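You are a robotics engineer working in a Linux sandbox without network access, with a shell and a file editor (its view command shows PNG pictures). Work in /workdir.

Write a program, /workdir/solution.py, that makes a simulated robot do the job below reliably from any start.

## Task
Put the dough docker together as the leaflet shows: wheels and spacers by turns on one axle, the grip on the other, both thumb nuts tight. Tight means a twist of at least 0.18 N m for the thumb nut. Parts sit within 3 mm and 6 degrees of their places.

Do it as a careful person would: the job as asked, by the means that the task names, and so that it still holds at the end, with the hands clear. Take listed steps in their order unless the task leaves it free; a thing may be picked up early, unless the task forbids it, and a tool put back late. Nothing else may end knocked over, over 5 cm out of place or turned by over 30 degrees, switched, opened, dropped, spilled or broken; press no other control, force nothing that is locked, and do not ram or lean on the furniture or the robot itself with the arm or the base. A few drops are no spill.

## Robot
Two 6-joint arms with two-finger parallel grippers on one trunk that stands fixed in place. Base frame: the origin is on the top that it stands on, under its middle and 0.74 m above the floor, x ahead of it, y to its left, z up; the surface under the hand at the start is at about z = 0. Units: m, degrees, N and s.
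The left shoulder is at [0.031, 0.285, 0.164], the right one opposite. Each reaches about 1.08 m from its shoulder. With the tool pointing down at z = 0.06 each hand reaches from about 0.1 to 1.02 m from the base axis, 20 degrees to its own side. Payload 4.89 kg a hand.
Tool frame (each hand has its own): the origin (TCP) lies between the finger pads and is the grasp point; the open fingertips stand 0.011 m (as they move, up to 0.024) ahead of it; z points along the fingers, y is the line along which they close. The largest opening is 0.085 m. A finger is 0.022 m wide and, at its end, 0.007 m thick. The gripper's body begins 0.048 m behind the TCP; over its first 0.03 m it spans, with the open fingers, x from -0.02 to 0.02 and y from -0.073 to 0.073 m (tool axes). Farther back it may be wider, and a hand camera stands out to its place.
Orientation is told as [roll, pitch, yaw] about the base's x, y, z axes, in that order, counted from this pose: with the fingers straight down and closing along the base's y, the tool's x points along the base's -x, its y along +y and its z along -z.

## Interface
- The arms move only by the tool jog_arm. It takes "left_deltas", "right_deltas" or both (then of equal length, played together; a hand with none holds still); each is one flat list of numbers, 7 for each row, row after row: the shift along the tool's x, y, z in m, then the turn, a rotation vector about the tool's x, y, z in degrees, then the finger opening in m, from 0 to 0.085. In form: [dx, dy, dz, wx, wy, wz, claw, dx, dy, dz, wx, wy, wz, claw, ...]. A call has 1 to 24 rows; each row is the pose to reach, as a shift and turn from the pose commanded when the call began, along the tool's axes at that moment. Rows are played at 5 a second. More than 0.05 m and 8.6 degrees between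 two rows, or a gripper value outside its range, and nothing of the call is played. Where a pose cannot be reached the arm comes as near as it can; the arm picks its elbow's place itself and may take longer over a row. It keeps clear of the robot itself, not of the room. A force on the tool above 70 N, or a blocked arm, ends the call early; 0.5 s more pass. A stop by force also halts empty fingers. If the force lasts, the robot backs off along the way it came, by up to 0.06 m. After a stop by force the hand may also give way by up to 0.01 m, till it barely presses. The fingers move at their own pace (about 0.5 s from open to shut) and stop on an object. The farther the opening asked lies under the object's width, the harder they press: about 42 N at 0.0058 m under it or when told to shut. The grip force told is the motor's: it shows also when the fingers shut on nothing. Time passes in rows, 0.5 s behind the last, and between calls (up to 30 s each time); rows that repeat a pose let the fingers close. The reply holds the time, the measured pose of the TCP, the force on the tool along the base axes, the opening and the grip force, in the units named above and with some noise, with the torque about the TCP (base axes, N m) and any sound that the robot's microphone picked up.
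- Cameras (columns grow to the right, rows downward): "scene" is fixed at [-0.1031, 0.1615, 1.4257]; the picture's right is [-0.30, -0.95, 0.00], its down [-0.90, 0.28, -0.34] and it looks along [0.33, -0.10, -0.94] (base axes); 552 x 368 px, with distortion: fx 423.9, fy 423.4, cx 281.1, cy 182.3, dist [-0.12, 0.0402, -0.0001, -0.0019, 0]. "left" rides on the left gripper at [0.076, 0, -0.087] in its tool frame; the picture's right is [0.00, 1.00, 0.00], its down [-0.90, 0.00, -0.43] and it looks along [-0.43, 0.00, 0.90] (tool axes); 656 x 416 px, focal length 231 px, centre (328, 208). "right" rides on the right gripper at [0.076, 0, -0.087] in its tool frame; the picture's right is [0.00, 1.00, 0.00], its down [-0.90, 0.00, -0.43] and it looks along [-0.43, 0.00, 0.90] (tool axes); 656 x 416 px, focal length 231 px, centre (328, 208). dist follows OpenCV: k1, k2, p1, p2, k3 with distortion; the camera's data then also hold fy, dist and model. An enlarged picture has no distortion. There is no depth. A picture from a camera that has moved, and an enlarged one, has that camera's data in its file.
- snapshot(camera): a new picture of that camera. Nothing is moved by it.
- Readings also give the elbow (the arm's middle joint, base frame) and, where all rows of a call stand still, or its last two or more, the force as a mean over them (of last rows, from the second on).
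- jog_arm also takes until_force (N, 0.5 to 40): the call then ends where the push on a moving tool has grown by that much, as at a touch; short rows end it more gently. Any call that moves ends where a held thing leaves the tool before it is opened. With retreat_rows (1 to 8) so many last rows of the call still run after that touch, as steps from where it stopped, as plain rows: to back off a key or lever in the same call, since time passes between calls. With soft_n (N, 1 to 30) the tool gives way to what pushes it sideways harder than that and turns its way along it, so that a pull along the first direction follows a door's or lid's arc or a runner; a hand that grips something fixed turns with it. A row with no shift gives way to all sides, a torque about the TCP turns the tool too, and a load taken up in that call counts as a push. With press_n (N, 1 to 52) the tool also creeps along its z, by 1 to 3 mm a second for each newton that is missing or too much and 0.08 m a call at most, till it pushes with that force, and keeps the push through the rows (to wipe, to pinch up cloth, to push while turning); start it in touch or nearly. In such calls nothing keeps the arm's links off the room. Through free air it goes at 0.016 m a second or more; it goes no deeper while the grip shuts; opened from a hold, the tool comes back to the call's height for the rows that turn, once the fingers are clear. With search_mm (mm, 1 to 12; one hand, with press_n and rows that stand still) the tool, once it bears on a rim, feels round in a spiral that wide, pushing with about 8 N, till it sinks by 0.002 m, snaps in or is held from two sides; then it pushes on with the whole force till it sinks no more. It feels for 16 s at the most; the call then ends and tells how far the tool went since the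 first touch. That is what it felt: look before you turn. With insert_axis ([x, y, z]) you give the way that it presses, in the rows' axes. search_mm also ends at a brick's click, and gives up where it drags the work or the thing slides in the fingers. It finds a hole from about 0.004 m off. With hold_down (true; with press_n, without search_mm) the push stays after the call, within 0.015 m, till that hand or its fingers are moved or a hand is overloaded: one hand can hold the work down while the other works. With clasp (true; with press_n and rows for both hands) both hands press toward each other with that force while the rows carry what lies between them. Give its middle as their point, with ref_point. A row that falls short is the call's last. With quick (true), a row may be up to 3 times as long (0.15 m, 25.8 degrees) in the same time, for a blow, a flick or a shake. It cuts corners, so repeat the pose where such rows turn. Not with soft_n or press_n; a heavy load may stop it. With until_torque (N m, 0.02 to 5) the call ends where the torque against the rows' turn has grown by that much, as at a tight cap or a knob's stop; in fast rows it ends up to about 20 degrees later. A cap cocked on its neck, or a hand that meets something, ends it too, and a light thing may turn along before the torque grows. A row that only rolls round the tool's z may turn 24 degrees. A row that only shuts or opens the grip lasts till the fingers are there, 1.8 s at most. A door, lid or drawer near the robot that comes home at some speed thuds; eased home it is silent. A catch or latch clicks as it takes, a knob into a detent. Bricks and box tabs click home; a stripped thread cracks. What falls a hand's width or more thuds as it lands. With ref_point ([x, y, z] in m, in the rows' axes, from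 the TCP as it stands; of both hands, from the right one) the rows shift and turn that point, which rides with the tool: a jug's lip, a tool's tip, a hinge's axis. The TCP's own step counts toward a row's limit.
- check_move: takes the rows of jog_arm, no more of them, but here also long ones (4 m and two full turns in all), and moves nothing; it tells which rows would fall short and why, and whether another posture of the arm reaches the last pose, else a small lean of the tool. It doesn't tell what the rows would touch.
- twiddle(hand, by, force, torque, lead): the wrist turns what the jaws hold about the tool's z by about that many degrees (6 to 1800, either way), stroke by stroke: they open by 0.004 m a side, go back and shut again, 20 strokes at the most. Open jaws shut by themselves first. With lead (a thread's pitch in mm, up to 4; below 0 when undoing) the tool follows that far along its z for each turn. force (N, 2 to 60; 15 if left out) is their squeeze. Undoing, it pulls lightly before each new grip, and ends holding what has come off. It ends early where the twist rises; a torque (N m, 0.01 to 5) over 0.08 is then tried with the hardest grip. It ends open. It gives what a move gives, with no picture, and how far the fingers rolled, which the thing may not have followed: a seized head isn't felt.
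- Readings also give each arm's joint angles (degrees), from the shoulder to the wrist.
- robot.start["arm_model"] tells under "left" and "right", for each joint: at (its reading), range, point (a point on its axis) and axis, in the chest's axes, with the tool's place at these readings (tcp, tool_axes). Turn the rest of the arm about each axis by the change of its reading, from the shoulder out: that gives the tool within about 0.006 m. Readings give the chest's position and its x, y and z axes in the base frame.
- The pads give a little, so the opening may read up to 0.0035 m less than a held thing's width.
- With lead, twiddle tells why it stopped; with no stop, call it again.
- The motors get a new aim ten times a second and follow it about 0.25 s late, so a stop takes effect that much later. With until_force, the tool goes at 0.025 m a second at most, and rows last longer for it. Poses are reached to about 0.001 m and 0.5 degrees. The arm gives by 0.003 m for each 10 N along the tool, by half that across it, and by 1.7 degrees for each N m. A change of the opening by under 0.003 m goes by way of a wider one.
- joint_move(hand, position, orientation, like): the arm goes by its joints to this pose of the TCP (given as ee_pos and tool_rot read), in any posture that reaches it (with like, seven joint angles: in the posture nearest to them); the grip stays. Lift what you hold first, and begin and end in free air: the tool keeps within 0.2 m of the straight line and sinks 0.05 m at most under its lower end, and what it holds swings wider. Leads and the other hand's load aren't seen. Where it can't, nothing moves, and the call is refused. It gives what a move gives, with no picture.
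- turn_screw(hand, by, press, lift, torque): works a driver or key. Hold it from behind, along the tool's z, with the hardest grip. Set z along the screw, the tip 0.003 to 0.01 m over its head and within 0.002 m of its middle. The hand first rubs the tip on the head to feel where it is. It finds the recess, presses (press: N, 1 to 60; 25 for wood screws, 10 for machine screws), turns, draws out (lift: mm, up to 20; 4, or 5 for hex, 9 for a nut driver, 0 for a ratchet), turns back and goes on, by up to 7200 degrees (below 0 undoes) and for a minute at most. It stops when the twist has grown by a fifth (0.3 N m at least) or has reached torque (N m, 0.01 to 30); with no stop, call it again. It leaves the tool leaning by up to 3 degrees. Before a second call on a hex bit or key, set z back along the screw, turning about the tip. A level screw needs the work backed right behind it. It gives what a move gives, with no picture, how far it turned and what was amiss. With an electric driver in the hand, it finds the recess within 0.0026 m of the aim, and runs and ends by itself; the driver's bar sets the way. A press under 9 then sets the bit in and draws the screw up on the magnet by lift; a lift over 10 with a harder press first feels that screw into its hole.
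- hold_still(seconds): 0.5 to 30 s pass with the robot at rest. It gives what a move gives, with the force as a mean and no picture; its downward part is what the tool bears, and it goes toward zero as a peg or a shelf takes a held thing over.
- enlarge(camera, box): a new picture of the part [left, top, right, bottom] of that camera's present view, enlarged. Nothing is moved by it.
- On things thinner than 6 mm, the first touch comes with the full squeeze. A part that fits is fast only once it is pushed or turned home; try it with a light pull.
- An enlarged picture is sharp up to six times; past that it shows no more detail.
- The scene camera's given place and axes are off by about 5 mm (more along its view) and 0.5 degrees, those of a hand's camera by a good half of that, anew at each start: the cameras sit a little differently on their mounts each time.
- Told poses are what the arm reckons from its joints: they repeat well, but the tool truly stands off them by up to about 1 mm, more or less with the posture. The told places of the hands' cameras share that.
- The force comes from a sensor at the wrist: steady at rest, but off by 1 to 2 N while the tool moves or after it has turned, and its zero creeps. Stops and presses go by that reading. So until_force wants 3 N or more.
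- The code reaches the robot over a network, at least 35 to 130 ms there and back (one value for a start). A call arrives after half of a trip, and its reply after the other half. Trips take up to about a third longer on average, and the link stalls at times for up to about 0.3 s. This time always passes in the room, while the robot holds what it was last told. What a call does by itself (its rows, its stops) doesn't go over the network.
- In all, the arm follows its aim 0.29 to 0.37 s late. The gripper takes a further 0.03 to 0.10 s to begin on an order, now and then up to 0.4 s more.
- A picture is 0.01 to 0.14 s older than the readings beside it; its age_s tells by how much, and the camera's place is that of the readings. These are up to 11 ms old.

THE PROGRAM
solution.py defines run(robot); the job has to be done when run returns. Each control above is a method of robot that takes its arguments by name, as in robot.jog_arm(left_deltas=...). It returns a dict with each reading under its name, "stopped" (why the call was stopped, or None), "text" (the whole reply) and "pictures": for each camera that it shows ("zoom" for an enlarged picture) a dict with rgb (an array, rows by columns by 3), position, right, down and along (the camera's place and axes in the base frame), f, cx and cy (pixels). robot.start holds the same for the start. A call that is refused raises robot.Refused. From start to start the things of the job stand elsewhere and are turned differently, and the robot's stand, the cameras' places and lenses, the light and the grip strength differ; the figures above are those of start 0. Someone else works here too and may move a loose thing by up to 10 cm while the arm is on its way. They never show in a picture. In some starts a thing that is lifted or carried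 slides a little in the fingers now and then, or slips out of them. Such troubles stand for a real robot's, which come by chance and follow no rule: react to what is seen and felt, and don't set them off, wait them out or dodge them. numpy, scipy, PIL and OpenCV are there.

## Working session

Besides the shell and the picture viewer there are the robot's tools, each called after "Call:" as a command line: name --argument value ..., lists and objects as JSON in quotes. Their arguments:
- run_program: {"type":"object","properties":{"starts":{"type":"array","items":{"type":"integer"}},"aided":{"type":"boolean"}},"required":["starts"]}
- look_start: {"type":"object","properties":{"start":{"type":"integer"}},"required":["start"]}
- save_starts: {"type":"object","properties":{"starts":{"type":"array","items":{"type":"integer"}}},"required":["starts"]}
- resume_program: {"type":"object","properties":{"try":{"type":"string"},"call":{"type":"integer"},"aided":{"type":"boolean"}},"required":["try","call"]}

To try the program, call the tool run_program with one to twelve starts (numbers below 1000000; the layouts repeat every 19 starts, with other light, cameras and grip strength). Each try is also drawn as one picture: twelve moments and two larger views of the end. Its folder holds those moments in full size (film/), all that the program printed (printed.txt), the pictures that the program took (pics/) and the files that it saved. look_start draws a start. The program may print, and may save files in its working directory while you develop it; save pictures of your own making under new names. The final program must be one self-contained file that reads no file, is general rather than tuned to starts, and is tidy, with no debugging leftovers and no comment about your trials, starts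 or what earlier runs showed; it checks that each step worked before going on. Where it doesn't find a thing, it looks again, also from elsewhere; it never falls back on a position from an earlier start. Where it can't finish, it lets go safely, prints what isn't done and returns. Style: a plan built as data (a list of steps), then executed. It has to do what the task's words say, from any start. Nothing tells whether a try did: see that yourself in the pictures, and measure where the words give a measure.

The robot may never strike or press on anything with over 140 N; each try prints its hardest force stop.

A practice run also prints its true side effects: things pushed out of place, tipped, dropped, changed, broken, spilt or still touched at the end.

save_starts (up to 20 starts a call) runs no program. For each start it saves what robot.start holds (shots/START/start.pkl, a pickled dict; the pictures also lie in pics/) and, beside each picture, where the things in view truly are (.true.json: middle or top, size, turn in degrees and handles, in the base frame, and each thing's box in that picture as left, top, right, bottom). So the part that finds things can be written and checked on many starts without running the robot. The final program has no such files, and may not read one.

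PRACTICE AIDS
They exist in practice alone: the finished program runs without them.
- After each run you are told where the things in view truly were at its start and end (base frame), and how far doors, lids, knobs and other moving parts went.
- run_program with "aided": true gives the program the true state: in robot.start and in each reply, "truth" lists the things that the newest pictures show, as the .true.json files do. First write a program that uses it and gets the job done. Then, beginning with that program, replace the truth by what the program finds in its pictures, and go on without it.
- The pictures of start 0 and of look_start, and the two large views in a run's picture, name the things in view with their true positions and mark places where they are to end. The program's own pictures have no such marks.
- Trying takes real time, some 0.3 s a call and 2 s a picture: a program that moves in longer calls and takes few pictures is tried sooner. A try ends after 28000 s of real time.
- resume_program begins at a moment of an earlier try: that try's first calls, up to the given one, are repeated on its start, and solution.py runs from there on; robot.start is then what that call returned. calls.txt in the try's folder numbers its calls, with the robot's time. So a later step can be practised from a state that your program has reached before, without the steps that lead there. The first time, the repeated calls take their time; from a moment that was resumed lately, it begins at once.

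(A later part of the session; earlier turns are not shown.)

View /workdir/tmp/ends.png

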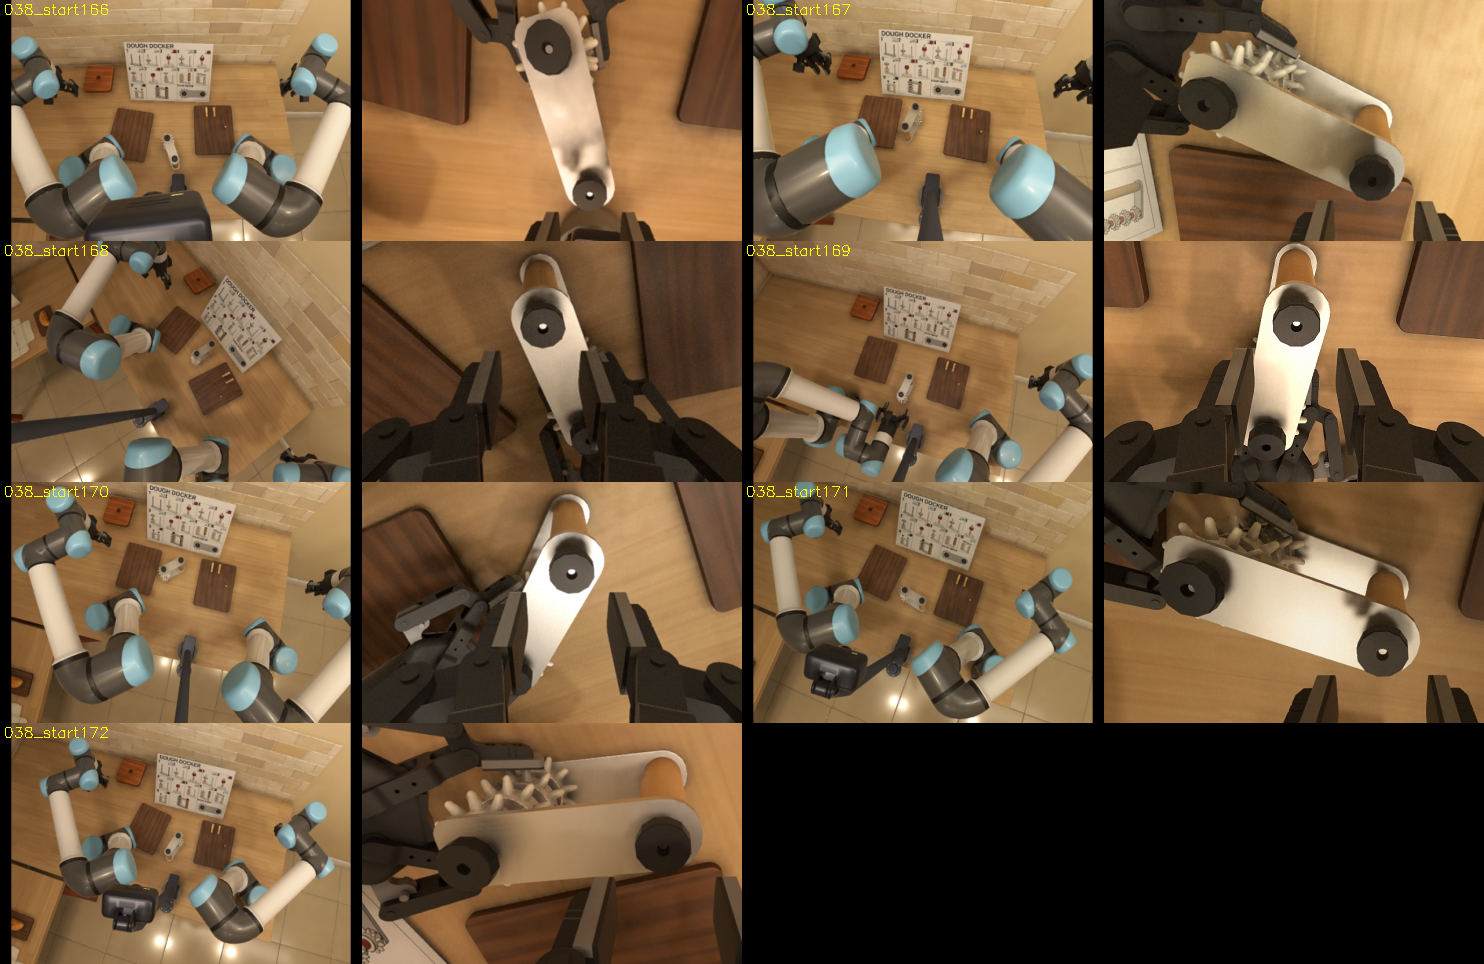

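```bash
cd /workdir && grep -n "def " src/j_job.py && wc -l src/*.py
```

```text
10:def first(options, count=12):
15:    def __init__(self, robot, plan):
26:    def space(self, hand, slack=0.0):
29:    def width(self, hand):
32:    def go(self, hand, goal, beyond=()):
43:    def parks(self, hand):
47:    def step_aside(self, hand):
52:    def park(self, hand):
57:    def space_when_parked(self, hand, *but):
62:    def look(self, hand, points=None):
70:    def go_and_face(self, hand, target, points, unlike=(), near=None):
78:    def first_survey(self):
95:    def tour(self, spots):
104:    def survey(self, step):
118:    def inspect(self, hand, part):
136:    def look_at_docker(self, hand, step):
140:    def see_docker(self, hand, step, near):
152:    def see_held(self, hand):
163:    def sits_on_axle(self, hand, step, aslant=False):
185:    def look_again(self, step):
190:    def see_on_axle(self, hand, step):
196:    def grasps(self, hand, part, sequel):
200:        def bonus(grasp):
209:    def grasps_to_set(self, hand, part, step):
213:    def grasps_to_lay(self, hand, part):
218:    def choose(self, step):
220:        def awkwardness(hand, part):
225:        def priced(ways):
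234:    def take(self, step):
253:    def drag(self, hand, part):
267:    def pick(self, hand, part, views, options):
291:    def reach_for(self, hand, shape, tool):
297:    def shut_on(self, hand, shape, tool):
305:    def grips(self, hand, shape):
308:    def let_go(self, hand, shape):
314:    def set_down(self, hand, tool):
322:    def lay_down(self, hand):
331:    def put_back(self, hand):
342:    def setting(self, hand, step):
351:    def go_over_place(self, hand, step):
357:    def hover(self, hand, step):
372:    def lower(self, hand, step, place, lowest):
376:        def caught():
389:    def put_on(self, step):
397:    def slide_on(self, step):
408:    def screw_on(self, step):
425:    def on_nut(self, step, yaw):
430:    def over_nut(self, step, team):
433:    def go_over_nut(self, step, team):
438:    def hold_frame(self, step, brace):
459:    def run_down(self, step, team):
481:    def spin(self, hand, sweep):
487:    def wring(self, hand, sweep, zero):
500:    def edge_away(self, hand, shift):
508:    def withdraw(self):
523:    def finish(self):
   156 src/a_kin.py
   158 src/b_solids.py
   160 src/c_shapes.py
   157 src/d_view.py
    53 src/e_calibrate.py
   247 src/f_find.py
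   125 src/g_arms.py
   389 src/h_plan.py
   123 src/i_scene.py
   530 src/j_job.py
    46 src/k_run.py
   149 src/x_dev.py
  2293 total
```

```bash
cd /workdir && ls runs | tail -20 && tail -40 runs/038_start169/printed.txt && tail -30 runs/038_start169/calls.txt
```

```text
033_start156
033_start157
033_start158
034_start159
034_start160
034_start161
034_start162
034_start163
034_start164
034_start165
035_start160
036_start135
037_start135
038_start166
038_start167
038_start168
038_start169
038_start170
038_start171
038_start172
done, slide on: wheel, wheel axle, 5 mm up
done, slide on: spacer, wheel axle, 21 mm up
done, slide on: wheel, wheel axle, 34 mm up
done, slide on: spacer, wheel axle, 50 mm up
done, slide on: wheel, wheel axle, 63 mm up
done, slide on: spacer, wheel axle, 79 mm up
done, slide on: wheel, wheel axle, 92 mm up
done, slide on: grip, grip axle, 5 mm up
done, slide on: side plate, axles, 109 mm up
done, screw on: nut, wheel axle, 114 mm up
done, screw on: nut, grip axle, 114 mm up
the hands could not be moved aside: the left hand did not arrive: stopped in row 3 (left hand): the arm was blocked (arm near the robot's body); the commanded pose is now the measured one
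504 776.7 s jog_arm
505 777.8 s jog_arm
506 779.8 s jog_arm
507 781.7 s jog_arm
508 783.6 s jog_arm
509 788.0 s jog_arm
510 789.1 s jog_arm
511 790.4 s jog_arm
512 791.7 s jog_arm
513 793.4 s jog_arm
514 794.5 s jog_arm
515 795.7 s jog_arm
516 796.6 s jog_arm
517 797.5 s jog_arm
518 798.5 s jog_arm
519 799.5 s jog_arm
520 800.6 s jog_arm
521 802.1 s jog_arm
522 802.2 s enlarge
523 803.1 s check_move
524 808.2 s jog_arm
525 808.3 s check_move
526 809.6 s jog_arm
527 810.8 s jog_arm
528 812.5 s jog_arm
529 813.6 s hold_still
530 815.1 s jog_arm
531 816.9 s jog_arm
532 819.9 s check_move
533 820.9 s jog_arm
```

```bash
cd /workdir && cat src/j_job.py
```

```text
# ---------------------------------------------------------------- the job

SNUG, TIGHT, TWIST = 0.15, 0.21, 0.28  # N m; a thumb nut is tight from 0.18 on
USUAL = 7  # the cost of a grasp that is not worth bettering
DRIFT = 0.003  # N m by which the wrist's sensor may be off for each degree that it has rolled


def first(options, count=12):
    return itertools.islice(options, count)


class Job:
    def __init__(self, robot, plan):
        self.arms, self.scene, self.plan = Arms(robot), None, plan
        self.held = dict.fromkeys(HANDS)  # a part in the tool's axes
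        self.attempt, self.taken, self.slack = 0, None, 0.0  # in this step: the try, the last grasp, and the cut in the margins
        self.chosen, self.tried = [], []  # so far: each hand with the place of its part, and the poses of the tool in all grasps
        self.failures = dict.fromkeys(HANDS, 0)  # searches for a way that have failed since the hand last found one
        self.stale = True
        self.chance = np.random.default_rng(0)

    # ---- getting about

    def space(self, hand, slack=0.0):
        return Space(hand, self.scene.solids(), self.arms.joints(OTHER[hand]), max(slack, self.slack))

    def width(self, hand):
        return self.held[hand].shape.width if self.held[hand] else self.arms.claw[hand]

    def go(self, hand, goal, beyond=()):
        """Move to a pose on a clear way, if there is one and the poses beyond it are in reach too."""
        path = self.space(hand).way(self.arms.pose(hand), goal, self.width(hand), self.held[hand], self.failures[hand])
        self.failures[hand] = 0 if path else self.failures[hand] + 1
        while path:
            leg, path = path[:ROWS_PER_CALL - 1], path[ROWS_PER_CALL - 1:]
            if not self.arms.reaches(hand, [*leg[3::4], leg[-1], *(() if path else beyond)]):
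                return False
            self.arms.follow(hand, leg)
        return path is not None

    def parks(self, hand):
        space = self.space(hand)
        return sorted((pose_of(hand, *spot) for spot in PARKS), key=lambda pose: -min(space.room([pose], WIDE), 2 * AMPLE))

    def step_aside(self, hand):
        """Move a hand to its side of the table, by a narrow way if there is no other; returns whether there was one."""
        parks = self.parks(hand)
        return self.arms.pose(hand).gap(parks[0])[0] < 0.01 or any(self.go(hand, pose) for pose in parks[:3] + parks)

    def park(self, hand):
        """Move a hand aside, if need be after the other one."""
        if not (self.step_aside(hand) or self.step_aside(OTHER[hand]) and self.step_aside(hand)):
            raise Setback(f"the {hand} hand finds no way aside")

    def space_when_parked(self, hand, *but):
        return Space(hand, self.scene.solids(*but), joints_for(OTHER[hand], self.parks(OTHER[hand])[0]), self.slack)

    # ---- looking

    def look(self, hand, points=None):
        view = self.arms.view(hand, points)
        view.screens += finger_boxes(self.arms.pose(OTHER[hand]), self.arms.opening(OTHER[hand]))
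        view.screens += [screen for side in HANDS for screen in arm_screens(side, self.arms.joints(side))]
        if self.held[hand]:
            view.screens += Thing(self.held[hand].shape, view.tool @ self.held[hand].pose).solids()
        return view

    def go_and_face(self, hand, target, points, unlike=(), near=None):
        """Move to where the camera sees the points round a target; each attempt at a step prefers other places."""
        joints = self.arms.joints(hand) if near is None else joints_for(hand, near)
        options = lookouts(self.space(hand), joints, target, points, self.width(hand), self.held[hand], unlike)
        passed = list(first(options, 2 * self.attempt))
        if not any(self.go(hand, pose) for pose in itertools.chain(first(options), passed)):
            raise Setback(f"the {hand} hand finds no place to look from")

    def first_survey(self):
        """Both hands look over the table together; the same pictures tell where the cameras sit and the leaflet stands."""
        views = {hand: [] for hand in HANDS}
        for spot in SURVEY:
            ends = {hand: (self.arms.pose(hand), pose_of(hand, *spot)) for hand in HANDS}
            count = max(len(along_joints(hand, *ends[hand])) for hand in HANDS)
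            stop = self.arms.play({hand: along_joints(hand, *ends[hand], count) + [ends[hand][1]] for hand in HANDS})
            if stop:
                raise Setback(f"the survey was stopped: {stop}")
            for hand in HANDS:
                views[hand].append(self.look(hand))
        points = {}
        for hand in HANDS:
            self.arms.mount[hand], points[hand] = calibrate(views[hand])
        self.scene = Scene(backdrop(np.vstack(list(points.values()))))
        return sum(views.values(), [])

    def tour(self, spots):
        """Pictures from near those of the spots that the hands can get to, never twice the same."""
        views = []
        for hand in HANDS:
            self.park(OTHER[hand])
            poses = [pose_of(hand, *(spot + self.chance.uniform(-1, 1, 5) * (0.02, 0.02, 0.01, 12, 4))) for spot in spots]
            views += [self.look(hand) for pose in poses if self.go(hand, pose)]
        return views

    def survey(self, step):
        """Find all that is still needed, from further places too if something is missing, and see whether a lost part fell on its axle."""
        needed = [other.part for other in self.plan if not self.scene or other not in self.scene.fitted]
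        wanted = {shape: needed.count(shape) - sum(bool(held and held.shape is shape) for held in self.held.values())
                  for shape in (GRIP, PLATE, WHEEL, SPACER, NUT)}
        views = self.tour(SURVEY) if self.scene else self.first_survey()
        if not self.scene.take_stock(views, wanted):
            self.scene.take_stock(views + self.tour(FURTHER), wanted)
        if not self.scene.docker:
            raise Lost("the frame was not found")
        self.stale = False
        if self.taken and step not in self.scene.fitted and not any(self.held.values()):
            self.look_again(step)

    def inspect(self, hand, part):
        """Look at a loose part closely from two sides; if that leaves doubt, a third picture replaces the worse one."""
        top = part.pose.p + (abs(part.axis[2]) * part.shape.height / 2 + 0.002) * UP
        solids, views, sides = self.scene.solids(part), [], []
        while len(sides) < 3:
            self.go_and_face(hand, top, top + part.shape.size * np.array(SPIKES), sides)
            if not sides:
                self.scene.check_tall(self.look(hand))
            views.append(self.look(hand, surroundings(part, 0.012)))
            sides.append(views[-1].camera.p - top)
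            if len(views) == 2:
                found, score = locate(part, views, solids)
                if score > SURE:
                    part.pose = found.pose
                    return views
                views.remove(min(views, key=lambda view: match(found, [view], solids)))
        raise Lost(f"the {part.shape.name} is not where it was")

    def look_at_docker(self, hand, step):
        corners = itertools.product((-0.085, 0.085), (-0.035, 0.035), (step.seat, STUD_TOP))
        return self.look(hand, self.scene.docker.pose.out(list(corners)))

    def see_docker(self, hand, step, near):
        """Measure the docker's pose from a place near a pose of the tool; returns the picture."""
        target = at_height(self.scene.place(step).p, STUD_TOP)
        tops = self.scene.docker.pose.out([[x, y, STUD_TOP + 0.003] for x in (-0.068, 0, 0.068) for y in (-0.02, 0.02)])
        views = []
        for _ in range(3):
            self.go_and_face(hand, target, tops, [view.camera.p - target for view in views], near)
            views.append(self.look_at_docker(hand, step))
            if self.scene.track(views, ends=(0,) if self.scene.fitted else (0, 180)):
                return views[-1]
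        raise Setback("the frame is not in sight")

    def see_held(self, hand):
        """Measure how the part lies between the fingers; returns whether that is about as expected."""
        held = self.held[hand]
        view = self.arms.view(hand, self.arms.pose(hand).out(surroundings(held)))
        found, score = locate_in_hand(held, view)
        if score < LIKELY:
            self.put_back(hand)
            raise Lost(f"the {held.shape.name} does not lie in the hand as it should")
        self.held[hand] = found
        return np.linalg.norm(found.pose.p - held.pose.p) < 3 * MM and angle(found.axis, held.axis) < 6

    def sits_on_axle(self, hand, step, aslant=False):
        """Note how a step's part sits on its axle; returns whether it is there. One that is caught on top counts as loose."""
        self.scene.note(step, None)
        views = []
        for _ in range(3):
            part, tool = Thing(step.part, self.scene.docker.pose @ step.seated().pose), self.arms.pose(hand)
            top = part.pose.p + (step.part.height / 2 + 0.002) * UP
            if views or aslant or angle(tool.R[:, 2], -UP) > 20 or np.linalg.norm((tool.p - top)[:2]) > 0.04:
                self.go_and_face(hand, top, top + step.part.width / 2 * np.array(SPIKES), [UP] + [view.camera.p - top for view in views])
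            views.append(self.look_at_docker(hand, step))
            self.scene.track(views, part.solids())
            found, score = locate_on_axle(Thing(step.part, self.scene.docker.pose @ step.seated().pose), views, self.scene.solids())
            local = self.scene.docker.pose.inverse() @ found.pose
            excess = local.p[2] - step.seated().pose.p[2]
            seen = score > np.interp(len(views), (1, 3), (SURE, FAIR))  # a chance match does not hold from several sides
            if seen and step.seat + excess < step.caught + 2 * MM:
                self.scene.note(step, step.seated(excess, bearing(local.R[:, 0]) if step.part is NUT else 0))
                return True
        if seen:
            self.scene.loose.append(found)
        return False

    def look_again(self, step):
        hand = max(HANDS, key=lambda hand: SIDE[hand] * self.scene.place(step).p[1])
        self.park(OTHER[hand])
        self.sits_on_axle(hand, step, aslant=True)

    def see_on_axle(self, hand, step):
        if not self.sits_on_axle(hand, step):
            raise Lost(f"the {step.part.name} is not on the frame")

    # ---- taking a part

    def grasps(self, hand, part, sequel):
        """Grasps of a loose part; sequel gives the ways to go on from a grasp, each with its cost."""
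        space, joints, costs = self.space_when_parked(hand, part), self.arms.joints(hand), {}

        def bonus(grasp):
            key = (*np.round(grasp.held.pose.R[:, 0 if part.shape is PLATE else 2], 1), round(grasp.held.pose.p[0] / 0.02))
            if key not in costs:
                costs[key] = next(sequel(space, joints, grasp), [None])[0]
            shyness = sum(4 for pose in self.tried if np.all(np.less(pose.gap(grasp.tool), (0.02, 25))))
            return costs[key] and costs[key] + shyness

        return grasps(space, joints, part, bonus)

    def grasps_to_set(self, hand, part, step):
        """Grasps after which a part can be set on its place."""
        return self.grasps(hand, part, lambda space, joints, grasp: settings(space, joints, grasp.held, self.scene.place(step), step.low))

    def grasps_to_lay(self, hand, part):
        """Grasps after which a part can be laid on free ground."""
        spots = free_spots(self.scene.solids(part), part.shape)
        return self.grasps(hand, part, lambda *grasp: layings(*grasp, spots))

    def choose(self, step):
        """A hand and a loose part for a step: what is set on with the least trouble, else what can be laid elsewhere."""
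        def awkwardness(hand, part):
            across, on_top = max(0, -SIDE[hand] * part.pose.p[1]), part.pose.p[2] > SHOULDER
            shyness = sum(4 for other, place in self.chosen if other == hand and np.linalg.norm(place - part.pose.p) < 0.02)
            return 30 * across + 3 * (1 - abs(part.axis[2])) + 30 * (part in self.scene.doubtful) - 100 * on_top + shyness

        def priced(ways):
            return cheapest(options, lambda choice: next(((max(cost - USUAL, 0), choice) for cost, _ in ways(*choice)), None))

        options = [(awkwardness(hand, part), (hand, part)) for part in self.scene.loose if part.shape is step.part for hand in HANDS]
        if not options:
            raise Lost(f"no {step.part.name} was found")
        ranked = itertools.chain(priced(lambda *choice: self.grasps_to_set(*choice, step)), priced(self.grasps_to_lay))
        return next(ranked, min(options, key=lambda option: option[0]))[1]

    def take(self, step):
        """Get a part for a step into a hand; one that can't be set on from where it lies is laid elsewhere first."""
        for _ in range(5):
            hand, part = self.choose(step)
            self.chosen.append((hand, part.pose.p))
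            self.park(OTHER[hand])
            self.arms.claw[hand] = WIDE
            views = self.inspect(hand, part)
            if self.pick(hand, part, views, self.grasps_to_set(hand, part, step)):
                return hand
            if self.pick(hand, part, views, self.grasps_to_lay(hand, part)):
                if not self.lay_down(hand):
                    self.put_back(hand)
            elif self.slack < 3 * MM:
                self.slack += 2 * MM
            elif not (self.drag(hand, part) or self.drag(OTHER[hand], part)):
                break
        raise Setback(f"no way to take a {step.part.name}")

    def drag(self, hand, part):
        """Drag a part out of a place where the fingers can't get round it; returns whether there was a way."""
        self.park(OTHER[hand])
        for tool, shift in first(drags(self.space_when_parked(hand, part), self.arms.joints(hand), part)):
            self.arms.claw[hand] = SHUT
            if self.go(hand, backed_off(tool, APPROACH), [tool, tool.shifted(shift)]):
                self.arms.line(hand, backed_off(tool, 0.012))
                if self.arms.feel(hand, backed_off(tool, -0.008), 4, 2 * MM):
                    self.arms.wipe(hand, shift)
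                    part.pose = part.pose.shifted(shift)
                self.arms.line(hand, backed_off(self.arms.pose(hand), APPROACH), 0.015)
                return True
        return False

    def pick(self, hand, part, views, options):
        """Take up an inspected part by the first of the grasps that the hand gets to; returns whether there was one."""
        for _, grasp in first(options):
            self.arms.claw[hand] = grasp.opening
            if self.go(hand, backed_off(grasp.tool, APPROACH), [grasp.tool, grasp.tool.shifted(grasp.lift[-1])]):
                break
        else:
            return False
        self.tried.append(grasp.tool)
        solids, view = self.scene.solids(part), self.look(hand, surroundings(part))
        found = settle(part, views + [view], solids)
        if match(found, [view], solids) < LIKELY:
            raise Lost(f"the {part.shape.name} has been moved")
        grasp.tool = found.pose @ part.pose.inverse() @ grasp.tool
        self.reach_for(hand, part.shape, grasp.tool)
        self.shut_on(hand, part.shape, grasp.tool)
        self.scene.loose.remove(part)
        self.held[hand], self.taken = Thing(part.shape, self.arms.pose(hand).inverse() @ grasp.tool @ grasp.held.pose), grasp
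        self.arms.follow(hand, along_line(self.arms.pose(hand), grasp.tool.shifted(grasp.lift[0]), 0.008)
                         + [grasp.tool.shifted(shift) for shift in grasp.lift[1:]])
        if not self.grips(hand, part.shape):
            raise Lost(f"the {part.shape.name} has slipped from the fingers")
        return True

    def reach_for(self, hand, shape, tool):
        """Bring the open fingers round a part."""
        self.arms.line(hand, backed_off(tool, 0.022))
        if self.arms.feel(hand, tool, 6) and self.arms.pose(hand).gap(tool)[0] > 2 * MM:
            raise Lost(f"the fingers met something on their way to the {shape.name}")

    def shut_on(self, hand, shape, tool):
        self.arms.line(hand, tool)
        opening = self.arms.claw[hand]
        self.arms.set_claw(hand, SHUT)
        if not self.grips(hand, shape):
            self.arms.set_claw(hand, opening)
            raise Lost(f"the fingers did not shut on the {shape.name}")

    def grips(self, hand, shape):
        return abs(self.arms.opening(hand) - shape.width) < 3.5 * MM

    def let_go(self, hand, shape):
        """Open the fingers a little and draw them off."""
        self.held[hand] = None
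        self.arms.set_claw(hand, shape.width + 0.01)
        self.arms.line(hand, backed_off(self.arms.pose(hand), APPROACH), 0.015)

    def set_down(self, hand, tool):
        """Lower the held part from above a pose of the tool till it touches, and leave it there."""
        held = self.held[hand]
        if not self.arms.feel(hand, tool.shifted(8 * MM * UP), 5):
            self.arms.feel(hand, tool.shifted(-2 * MM * UP), 5, 2 * MM)
        self.scene.loose.append(Thing(held.shape, self.arms.pose(hand) @ held.pose))
        self.let_go(hand, held.shape)

    def lay_down(self, hand):
        """Set the held part down on free ground; returns whether there was a way."""
        spots = free_spots(self.scene.solids(), self.held[hand].shape)
        for _, tool in first(layings(self.space(hand), self.arms.joints(hand), self.taken, spots)):
            if self.go(hand, tool.shifted(0.05 * UP), [tool]):
                self.set_down(hand, tool)
                return True
        return False

    def put_back(self, hand):
        """Set the held part down where it was taken, or else on free ground."""
        tool, lift = self.taken.tool, self.taken.lift
        if self.go(hand, tool.shifted(lift[-1])):
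            self.arms.line(hand, tool.shifted(lift[0]), 0.015)
            self.set_down(hand, tool)
        elif not self.lay_down(hand):
            raise Setback(f"no place to set the {self.held[hand].shape.name} down")

    # ---- putting a part on

    def setting(self, hand, step):
        """Ways to lower the held part on the step's place."""
        options = settings(self.space(hand, MM), self.arms.joints(hand), self.held[hand], self.scene.place(step), step.low)
        options = [choice for _, choice in first(options, 6)]
        if not options:
            self.put_back(hand)
            raise Setback(f"no way to set the {step.part.name} on")
        return options

    def go_over_place(self, hand, step):
        for place, lowest in self.setting(hand, step):
            if self.go(hand, tool_over(self.held[hand], place), [tool_for(self.held[hand], place, lowest)]):
                return place, lowest
        raise Setback(f"no way to bring the {step.part.name} over its place")

    def hover(self, hand, step):
        """Bring the held part right over its place; returns that place and how low the part can be taken."""
        for _ in range(2):  # where the close picture does not bear the frame's pose out, that is measured once more
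            place, _ = self.setting(hand, step)[0]
            view = self.see_docker(hand, step, tool_over(self.held[hand], place))
            for _ in range(3):
                place, lowest = self.go_over_place(hand, step)
                if self.see_held(hand):
                    break
            with suppress(Lost):
                self.scene.track([view, self.look_at_docker(hand, step)])
                break
        seen = self.scene.place(step)
        return seen if step.part is PLATE else Pose(seen.p, place.R), lowest

    def lower(self, hand, step, place, lowest):
        """Lower the held part till it touches; where it is caught on the axle's end, press a little, then feel round for the way."""
        held = self.held[hand]

        def caught():
            return self.grips(hand, held.shape) and (self.arms.pose(hand) @ held.pose).p[2] - held.shape.height / 2 > step.caught

        for height in (HOVER - 4 * MM, STUD_TOP + 2 * MM):
            self.arms.line(hand, tool_for(held, place, height))
        for force in (5, 9):
            self.arms.feel(hand, tool_for(held, place, lowest - MM), force, np.clip((STUD_TOP - lowest) / 20, MM, 3 * MM))
            if not caught():
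                return
        self.arms.search(hand)
        if caught():
            raise Setback(f"the {held.shape.name} does not go on")

    def put_on(self, step):
        """Take a part and set it on the frame."""
        hand = next((hand for hand in HANDS if self.held[hand]), None) or self.take(step)
        self.park(OTHER[hand])
        self.lower(hand, step, *self.hover(hand, step))
        self.let_go(hand, step.part)
        self.see_on_axle(hand, step)

    def slide_on(self, step):
        if step in self.scene.fitted:
            self.look_again(step)
        if step not in self.scene.fitted:
            self.put_on(step)
        if abs(self.scene.excess(step)) > 3 * MM:
            raise Setback(f"the {step.part.name} is not on its seat")
        self.scene.note(step, step.seated())

    # ---- screwing a nut on

    def screw_on(self, step):
        if step not in self.scene.fitted:
            self.put_on(step)
        brace = next(other for other in self.plan if other.axle != step.axle)
        team = self.hold_frame(step, brace)
        self.go_over_nut(step, team)
        self.see_on_axle(team.hand, step)
        self.go_over_nut(step, team)
        tight = self.run_down(step, team)
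        self.let_go(team.hand, NUT)
        self.see_on_axle(team.hand, step)
        self.step_aside(team.hand)
        self.let_go(OTHER[team.hand], brace.part)
        if not tight or self.scene.excess(step) > 2 * MM:
            raise Setback("the nut is not tight yet")
        self.scene.note(step, step.seated())

    def on_nut(self, step, yaw):
        """The pose of the upright tool with its pads on the nut's rim."""
        nut = self.scene.docker.pose @ self.scene.fitted[step].pose
        return Pose(nut.p + (fingertip(NUT.width) - 2 * MM) * UP, tool_down(yaw))

    def over_nut(self, step, team):
        return [backed_off(self.on_nut(step, yaw), APPROACH) for yaw in np.linspace(team.first_yaw, team.last_yaw, 4)]

    def go_over_nut(self, step, team):
        self.arms.claw[team.hand] = HOLDS[NUT].opening
        if not any(self.go(team.hand, pose) for pose in self.over_nut(step, team)):
            raise Setback("no way to the nut")

    def hold_frame(self, step, brace):
        """Take hold of the part of another step, so that the frame can't turn with a nut and the other hand gets to that."""
        spaces = {hand: self.space_when_parked(hand) for hand in HANDS}
        joints = {hand: self.arms.joints(hand) for hand in HANDS}
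        point, post = self.on_nut(step, 0).p - self.scene.excess(step) * UP, self.scene.place(brace).p
        for team in first(teamworks(spaces, joints, point, post, brace.part), 30):
            helper = OTHER[team.hand]
            space = Space(team.hand, self.scene.solids(), joints_for(helper, team.hold))
            start = self.parks(team.hand)[0]
            if any(space.way(start, pose, HOLDS[NUT].opening, failures=3 * self.attempt) for pose in self.over_nut(step, team)):
                self.park(team.hand)
                self.arms.claw[helper] = HOLDS[brace.part].opening
                if self.go(helper, backed_off(team.hold, APPROACH), [team.hold]):
                    break
        else:
            raise Setback("no way to hold the frame while the nut is turned")
        self.scene.check_tall(self.look(helper))
        self.reach_for(helper, brace.part, team.hold)
        self.shut_on(helper, brace.part, team.hold)
        return team

    def run_down(self, step, team):
        """Turn a nut stroke by stroke, slowly once it is snug; returns whether it came tight."""
        hand, flats = team.hand, bearing((self.scene.docker.pose @ self.scene.fitted[step].pose).R[:, 0]) + 15
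        yaw = team.last_yaw + (bearing(-self.arms.pose(hand).R[:, 0]) - team.last_yaw + 10) % 360 - 10
        self.reach_for(hand, NUT, self.on_nut(step, yaw))
        total, snug, tight = 0, False, False
        while not tight and total < 360 * (THREAD / PITCH + 3):
            self.arms.claw[hand] = HOLDS[NUT].opening
            start = team.first_yaw - (team.first_yaw - flats) % 30
            self.arms.roll(hand, yaw - start, wait=4)
            zero, sweep = self.arms.twist(hand), min(start - team.last_yaw, 300)
            self.shut_on(hand, NUT, self.on_nut(step, start))
            if snug:
                tight, snug = self.wring(hand, sweep, zero), False
            else:
                snug = self.spin(hand, sweep)
            turned = (start - bearing(-self.arms.pose(hand).R[:, 0]) + 15) % 360 - 15
            yaw = flats = start - turned
            total += max(turned, 30)
            self.scene.note(step, step.seated(max(self.scene.excess(step) - PITCH * turned / 360, 0)))
        return tight

    def spin(self, hand, sweep):
        """Turn a nut fast, in parts too short for the sensor to drift far; returns whether it came snug."""
        count = int(np.ceil(sweep / 100))
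        part = sweep / count
        return any(self.arms.roll(hand, part, wait=1, sink=PITCH * part / 360, until_torque=SNUG) for _ in range(count))

    def wring(self, hand, sweep, zero):
        """Turn a nut on in small steps till the twist is ample, unless it runs free or the pads slip; returns whether it is tight."""
        most = 0
        for turned in range(3, int(min(sweep, 60)), 3):
            self.arms.roll(hand, 3)
            twist = self.arms.twist(hand) - zero - DRIFT * turned
            most = max(most, twist)
            if most > TWIST or twist < most - 0.08 or (turned > 6 and most < SNUG / 3):
                break
        return most > TIGHT

    # ---- when things go wrong

    def edge_away(self, hand, shift):
        """Shift a hand as far as its arm keeps clear of the furniture and of the robot."""
        space = Space(hand, self.scene.furniture if self.scene else CAMERA_POST, self.arms.joints(OTHER[hand]), 3 * MM)
        tool, opening = self.arms.pose(hand), self.arms.opening(hand)
        least = min(space.room([tool], opening), 0) - MM
        line = along_line(tool, tool.shifted(shift), 0.015)
        self.arms.play({hand: list(itertools.takewhile(lambda pose: space.room([pose], opening) > least, line))})

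    def withdraw(self):
        """Raise the hands clear of the parts, and note what they have lost."""
        self.arms.rest()
        for hand in HANDS:
            if self.held[hand] and not self.grips(hand, self.held[hand].shape):
                self.held[hand], self.stale = None, True
            if not self.held[hand] and self.arms.pose(hand).p[2] < 0.16:
                if self.arms.claw[hand] == SHUT:
                    self.arms.set_claw(hand, min(self.arms.opening(hand) + 0.01, WIDE))
                self.edge_away(hand, -APPROACH * self.arms.pose(hand).R[:, 2])
            rise = HOVER - underside(self.arms.pose(hand), self.held[hand])
            if rise > 0:
                self.edge_away(hand, rise * UP)
            self.arms.claw[hand] = SHUT if self.held[hand] else WIDE

    def finish(self):
        """Set down what the hands hold, and move them aside."""
        self.withdraw()
        for hand in HANDS:
            if self.held[hand]:
                self.put_back(hand)
        for hand in HANDS:
            self.park(hand)
```

```bash
cd /workdir && cat src/g_arms.py src/k_run.py
```

```text
# ---------------------------------------------------------------- moving the arms

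WIDE, SHUT = 0.085, 0.0
ROWS_PER_CALL = 22  # they turn the tool by less than half a turn


def along_line(start, end, step=0.04):
    distance, degrees = start.gap(end)
    count = int(max(1, np.ceil(distance / step), np.ceil(degrees / 8)))
    return [start.toward(end, k / count) for k in range(1, count + 1)]


def along_joints(hand, start, end, count=1):
    """At least count poses, each a row's length from the last, on which the joints turn evenly."""
    first, last = joints_for(hand, start, 10), joints_for(hand, end)
    while first is not None and last is not None:
        poses = [forward(hand, q) for q in np.linspace(first, last, count + 1)]
        longest = np.max([np.divide(a.gap(b), (0.042, 8.0)) for a, b in zip(poses, poses[1:])])
        if longest <= 1:
            return poses[1:]
        count = int(np.ceil(count * longest))
    return None


class Arms:
    """The two arms with their cameras, told by poses in the base frame."""

    def __init__(self, robot):
        self.robot = robot
        self.claw = {hand: WIDE for hand in HANDS}
        self.mount = {hand: CAMERA_MOUNT for hand in HANDS}
        self.rest()

    def rest(self):
        self.readings = self.robot.hold_still(seconds=0.5)

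    def read(self, hand, name):
        return np.array(self.readings[f"{hand}_{name}"], float)

    def pose(self, hand):
        return Pose(self.read(hand, "ee_pos"), Rot.from_euler("xyz", self.read(hand, "tool_rot"), degrees=True).as_matrix() @ DOWN)

    def joints(self, hand):
        return np.delete(self.read(hand, "joint angles"), 2)

    def opening(self, hand):
        return float(self.read(hand, "opening"))

    def twist(self, hand):
        """The torque on the tool about the upright."""
        return self.read(hand, "ft_torque")[2]

    def rows(self, hand, start, poses):
        steps = [start.inverse() @ pose for pose in poses]
        return [float(x) for step in steps for x in (*step.p, *Rot.from_matrix(step.R).as_rotvec(degrees=True), self.claw[hand])]

    def play(self, paths, **options):
        """Move one hand or both through equally many poses; returns why they were stopped, if they were."""
        for k in range(0, len(next(iter(paths.values()))), ROWS_PER_CALL):
            deltas = {f"{hand}_deltas": self.rows(hand, path[k - 1] if k else self.pose(hand), path[k:k + ROWS_PER_CALL])
                      for hand, path in paths.items()}
            self.readings = self.robot.jog_arm(**deltas, **options)
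            if self.readings["stopped"]:
                return self.readings["stopped"]
        return None

    def follow(self, hand, path):
        """Move through free air, and come to rest."""
        stop = self.play({hand: path + path[-1:]})
        if stop or np.any(np.greater(self.pose(hand).gap(path[-1]), (5 * MM, 3))):
            raise Setback(f"the {hand} hand did not arrive: {stop or 'it fell short'}")

    def line(self, hand, goal, step=0.04):
        self.follow(hand, along_line(self.pose(hand), goal, step))

    def feel(self, hand, goal, force, step=0.005):
        """Move slowly toward a pose; returns whether a touch ended the move."""
        return bool(self.play({hand: along_line(self.pose(hand), goal, step) + [goal]}, until_force=force))

    def roll(self, hand, degrees, wait=0, sink=0.0, **options):
        """Turn the tool about its own axis, after some rows in which it may sink; returns why it was stopped, if it was."""
        angles = [0] * wait + list(np.linspace(0, degrees, int(np.ceil(abs(degrees) / 24)) + 1)[1:])
        rows = [float(x) for a in angles for x in (0, 0, sink, 0, 0, a, self.claw[hand])]
        self.readings = self.robot.jog_arm(**{f"{hand}_deltas": rows}, **options)
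        return self.readings["stopped"]

    def press(self, hand, path, force, **options):
        """Move through poses while the tool presses down."""
        self.play({hand: path}, press_n=force, insert_axis=[float(x) for x in -UP @ self.pose(hand).R], **options)

    def search(self, hand):
        """Press down lightly and feel round in a small spiral till the tool sinks."""
        self.press(hand, [self.pose(hand)] * 2, 6, search_mm=2)

    def wipe(self, hand, shift):
        """Press down, and then shift the tool."""
        start = self.pose(hand)
        self.press(hand, [start] * 4 + along_line(start, start.shifted(shift), 0.004), 12)

    def set_claw(self, hand, opening):
        self.claw[hand] = opening
        self.play({hand: [self.pose(hand)]})

    def reaches(self, hand, poses):
        """Whether the robot, too, finds that the hand gets to these poses one after the other."""
        reply = self.robot.check_move(**{f"{hand}_deltas": self.rows(hand, self.pose(hand), poses)})
        return not reply.get(f"{hand} hand would fall short")

    def view(self, hand, points=None):
        """A picture from the hand's camera, enlarged so far that it still holds the points."""
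        if points is None:
            reply = self.robot.snapshot(camera=hand)
        else:
            whole = self.robot.start["pictures"][hand]
            size, local = np.array(whole["rgb"].shape[1::-1]), (self.pose(hand) @ self.mount[hand]).into(points)
            pixels = np.clip(size / 2 + whole["f"] * local[:, :2] / np.maximum(local[:, 2:], 0.01), 0, size)
            half = size / 2 * np.clip((np.ptp(pixels, axis=0) / size).max(), 0.2, 1)
            centre = np.clip((pixels.min(axis=0) + pixels.max(axis=0)) / 2, half, size - half)
            reply = self.robot.enlarge(camera=hand, box=[int(round(x)) for x in (*(centre - half), *(centre + half))])
        self.readings = {**self.readings, **reply}
        picture = reply["pictures"][hand if points is None else "zoom"]
        axes = Rot.from_matrix(np.column_stack([picture["right"], picture["down"], picture["along"]])).as_matrix()
        return View(picture, Pose(self.pose(hand).p, axes @ CAMERA_MOUNT.R.T), self.mount[hand], self.opening(hand))


# ---------------------------------------------------------------- the plan

TRIES = 8


def build_plan():
    """The leaflet's steps, in its order."""
    plan, height = [], BASE_TOP
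    for part in (WHEEL, SPACER) * 3 + (WHEEL,):
        plan.append(Step("slide_on", part, "wheel axle", height))
        height += part.height
    plan += [Step("slide_on", GRIP, "grip axle", BASE_TOP), Step("slide_on", PLATE, "axles", SHOULDER)]
    return plan + [Step("screw_on", NUT, axle, SHOULDER + PLATE.height) for axle in AXLES]


def carry_out(job, step):
    """Try a step till it has worked; returns whether it has."""
    job.taken, job.slack = None, 0.0
    for attempt in range(TRIES):
        job.attempt = attempt
        try:
            if attempt:
                job.withdraw()
            if job.stale:
                job.survey(step)
            getattr(job, step.action)(step)
            return True
        except Exception as trouble:  # after a refused call or a fault as well, the step is tried afresh
            print(f"{step}: {trouble}")
            job.stale |= type(trouble) is not Setback
    return False


def run(robot):
    plan = build_plan()
    job, todo = Job(robot, plan), list(plan)
    while todo and carry_out(job, todo[0]):
        print(f"done, {todo.pop(0)}")
    try:
        job.finish()
    except Exception as trouble:
        print(f"the hands could not be moved aside: {trouble}")
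    for step in todo:
        print(f"NOT done, {step}")
```

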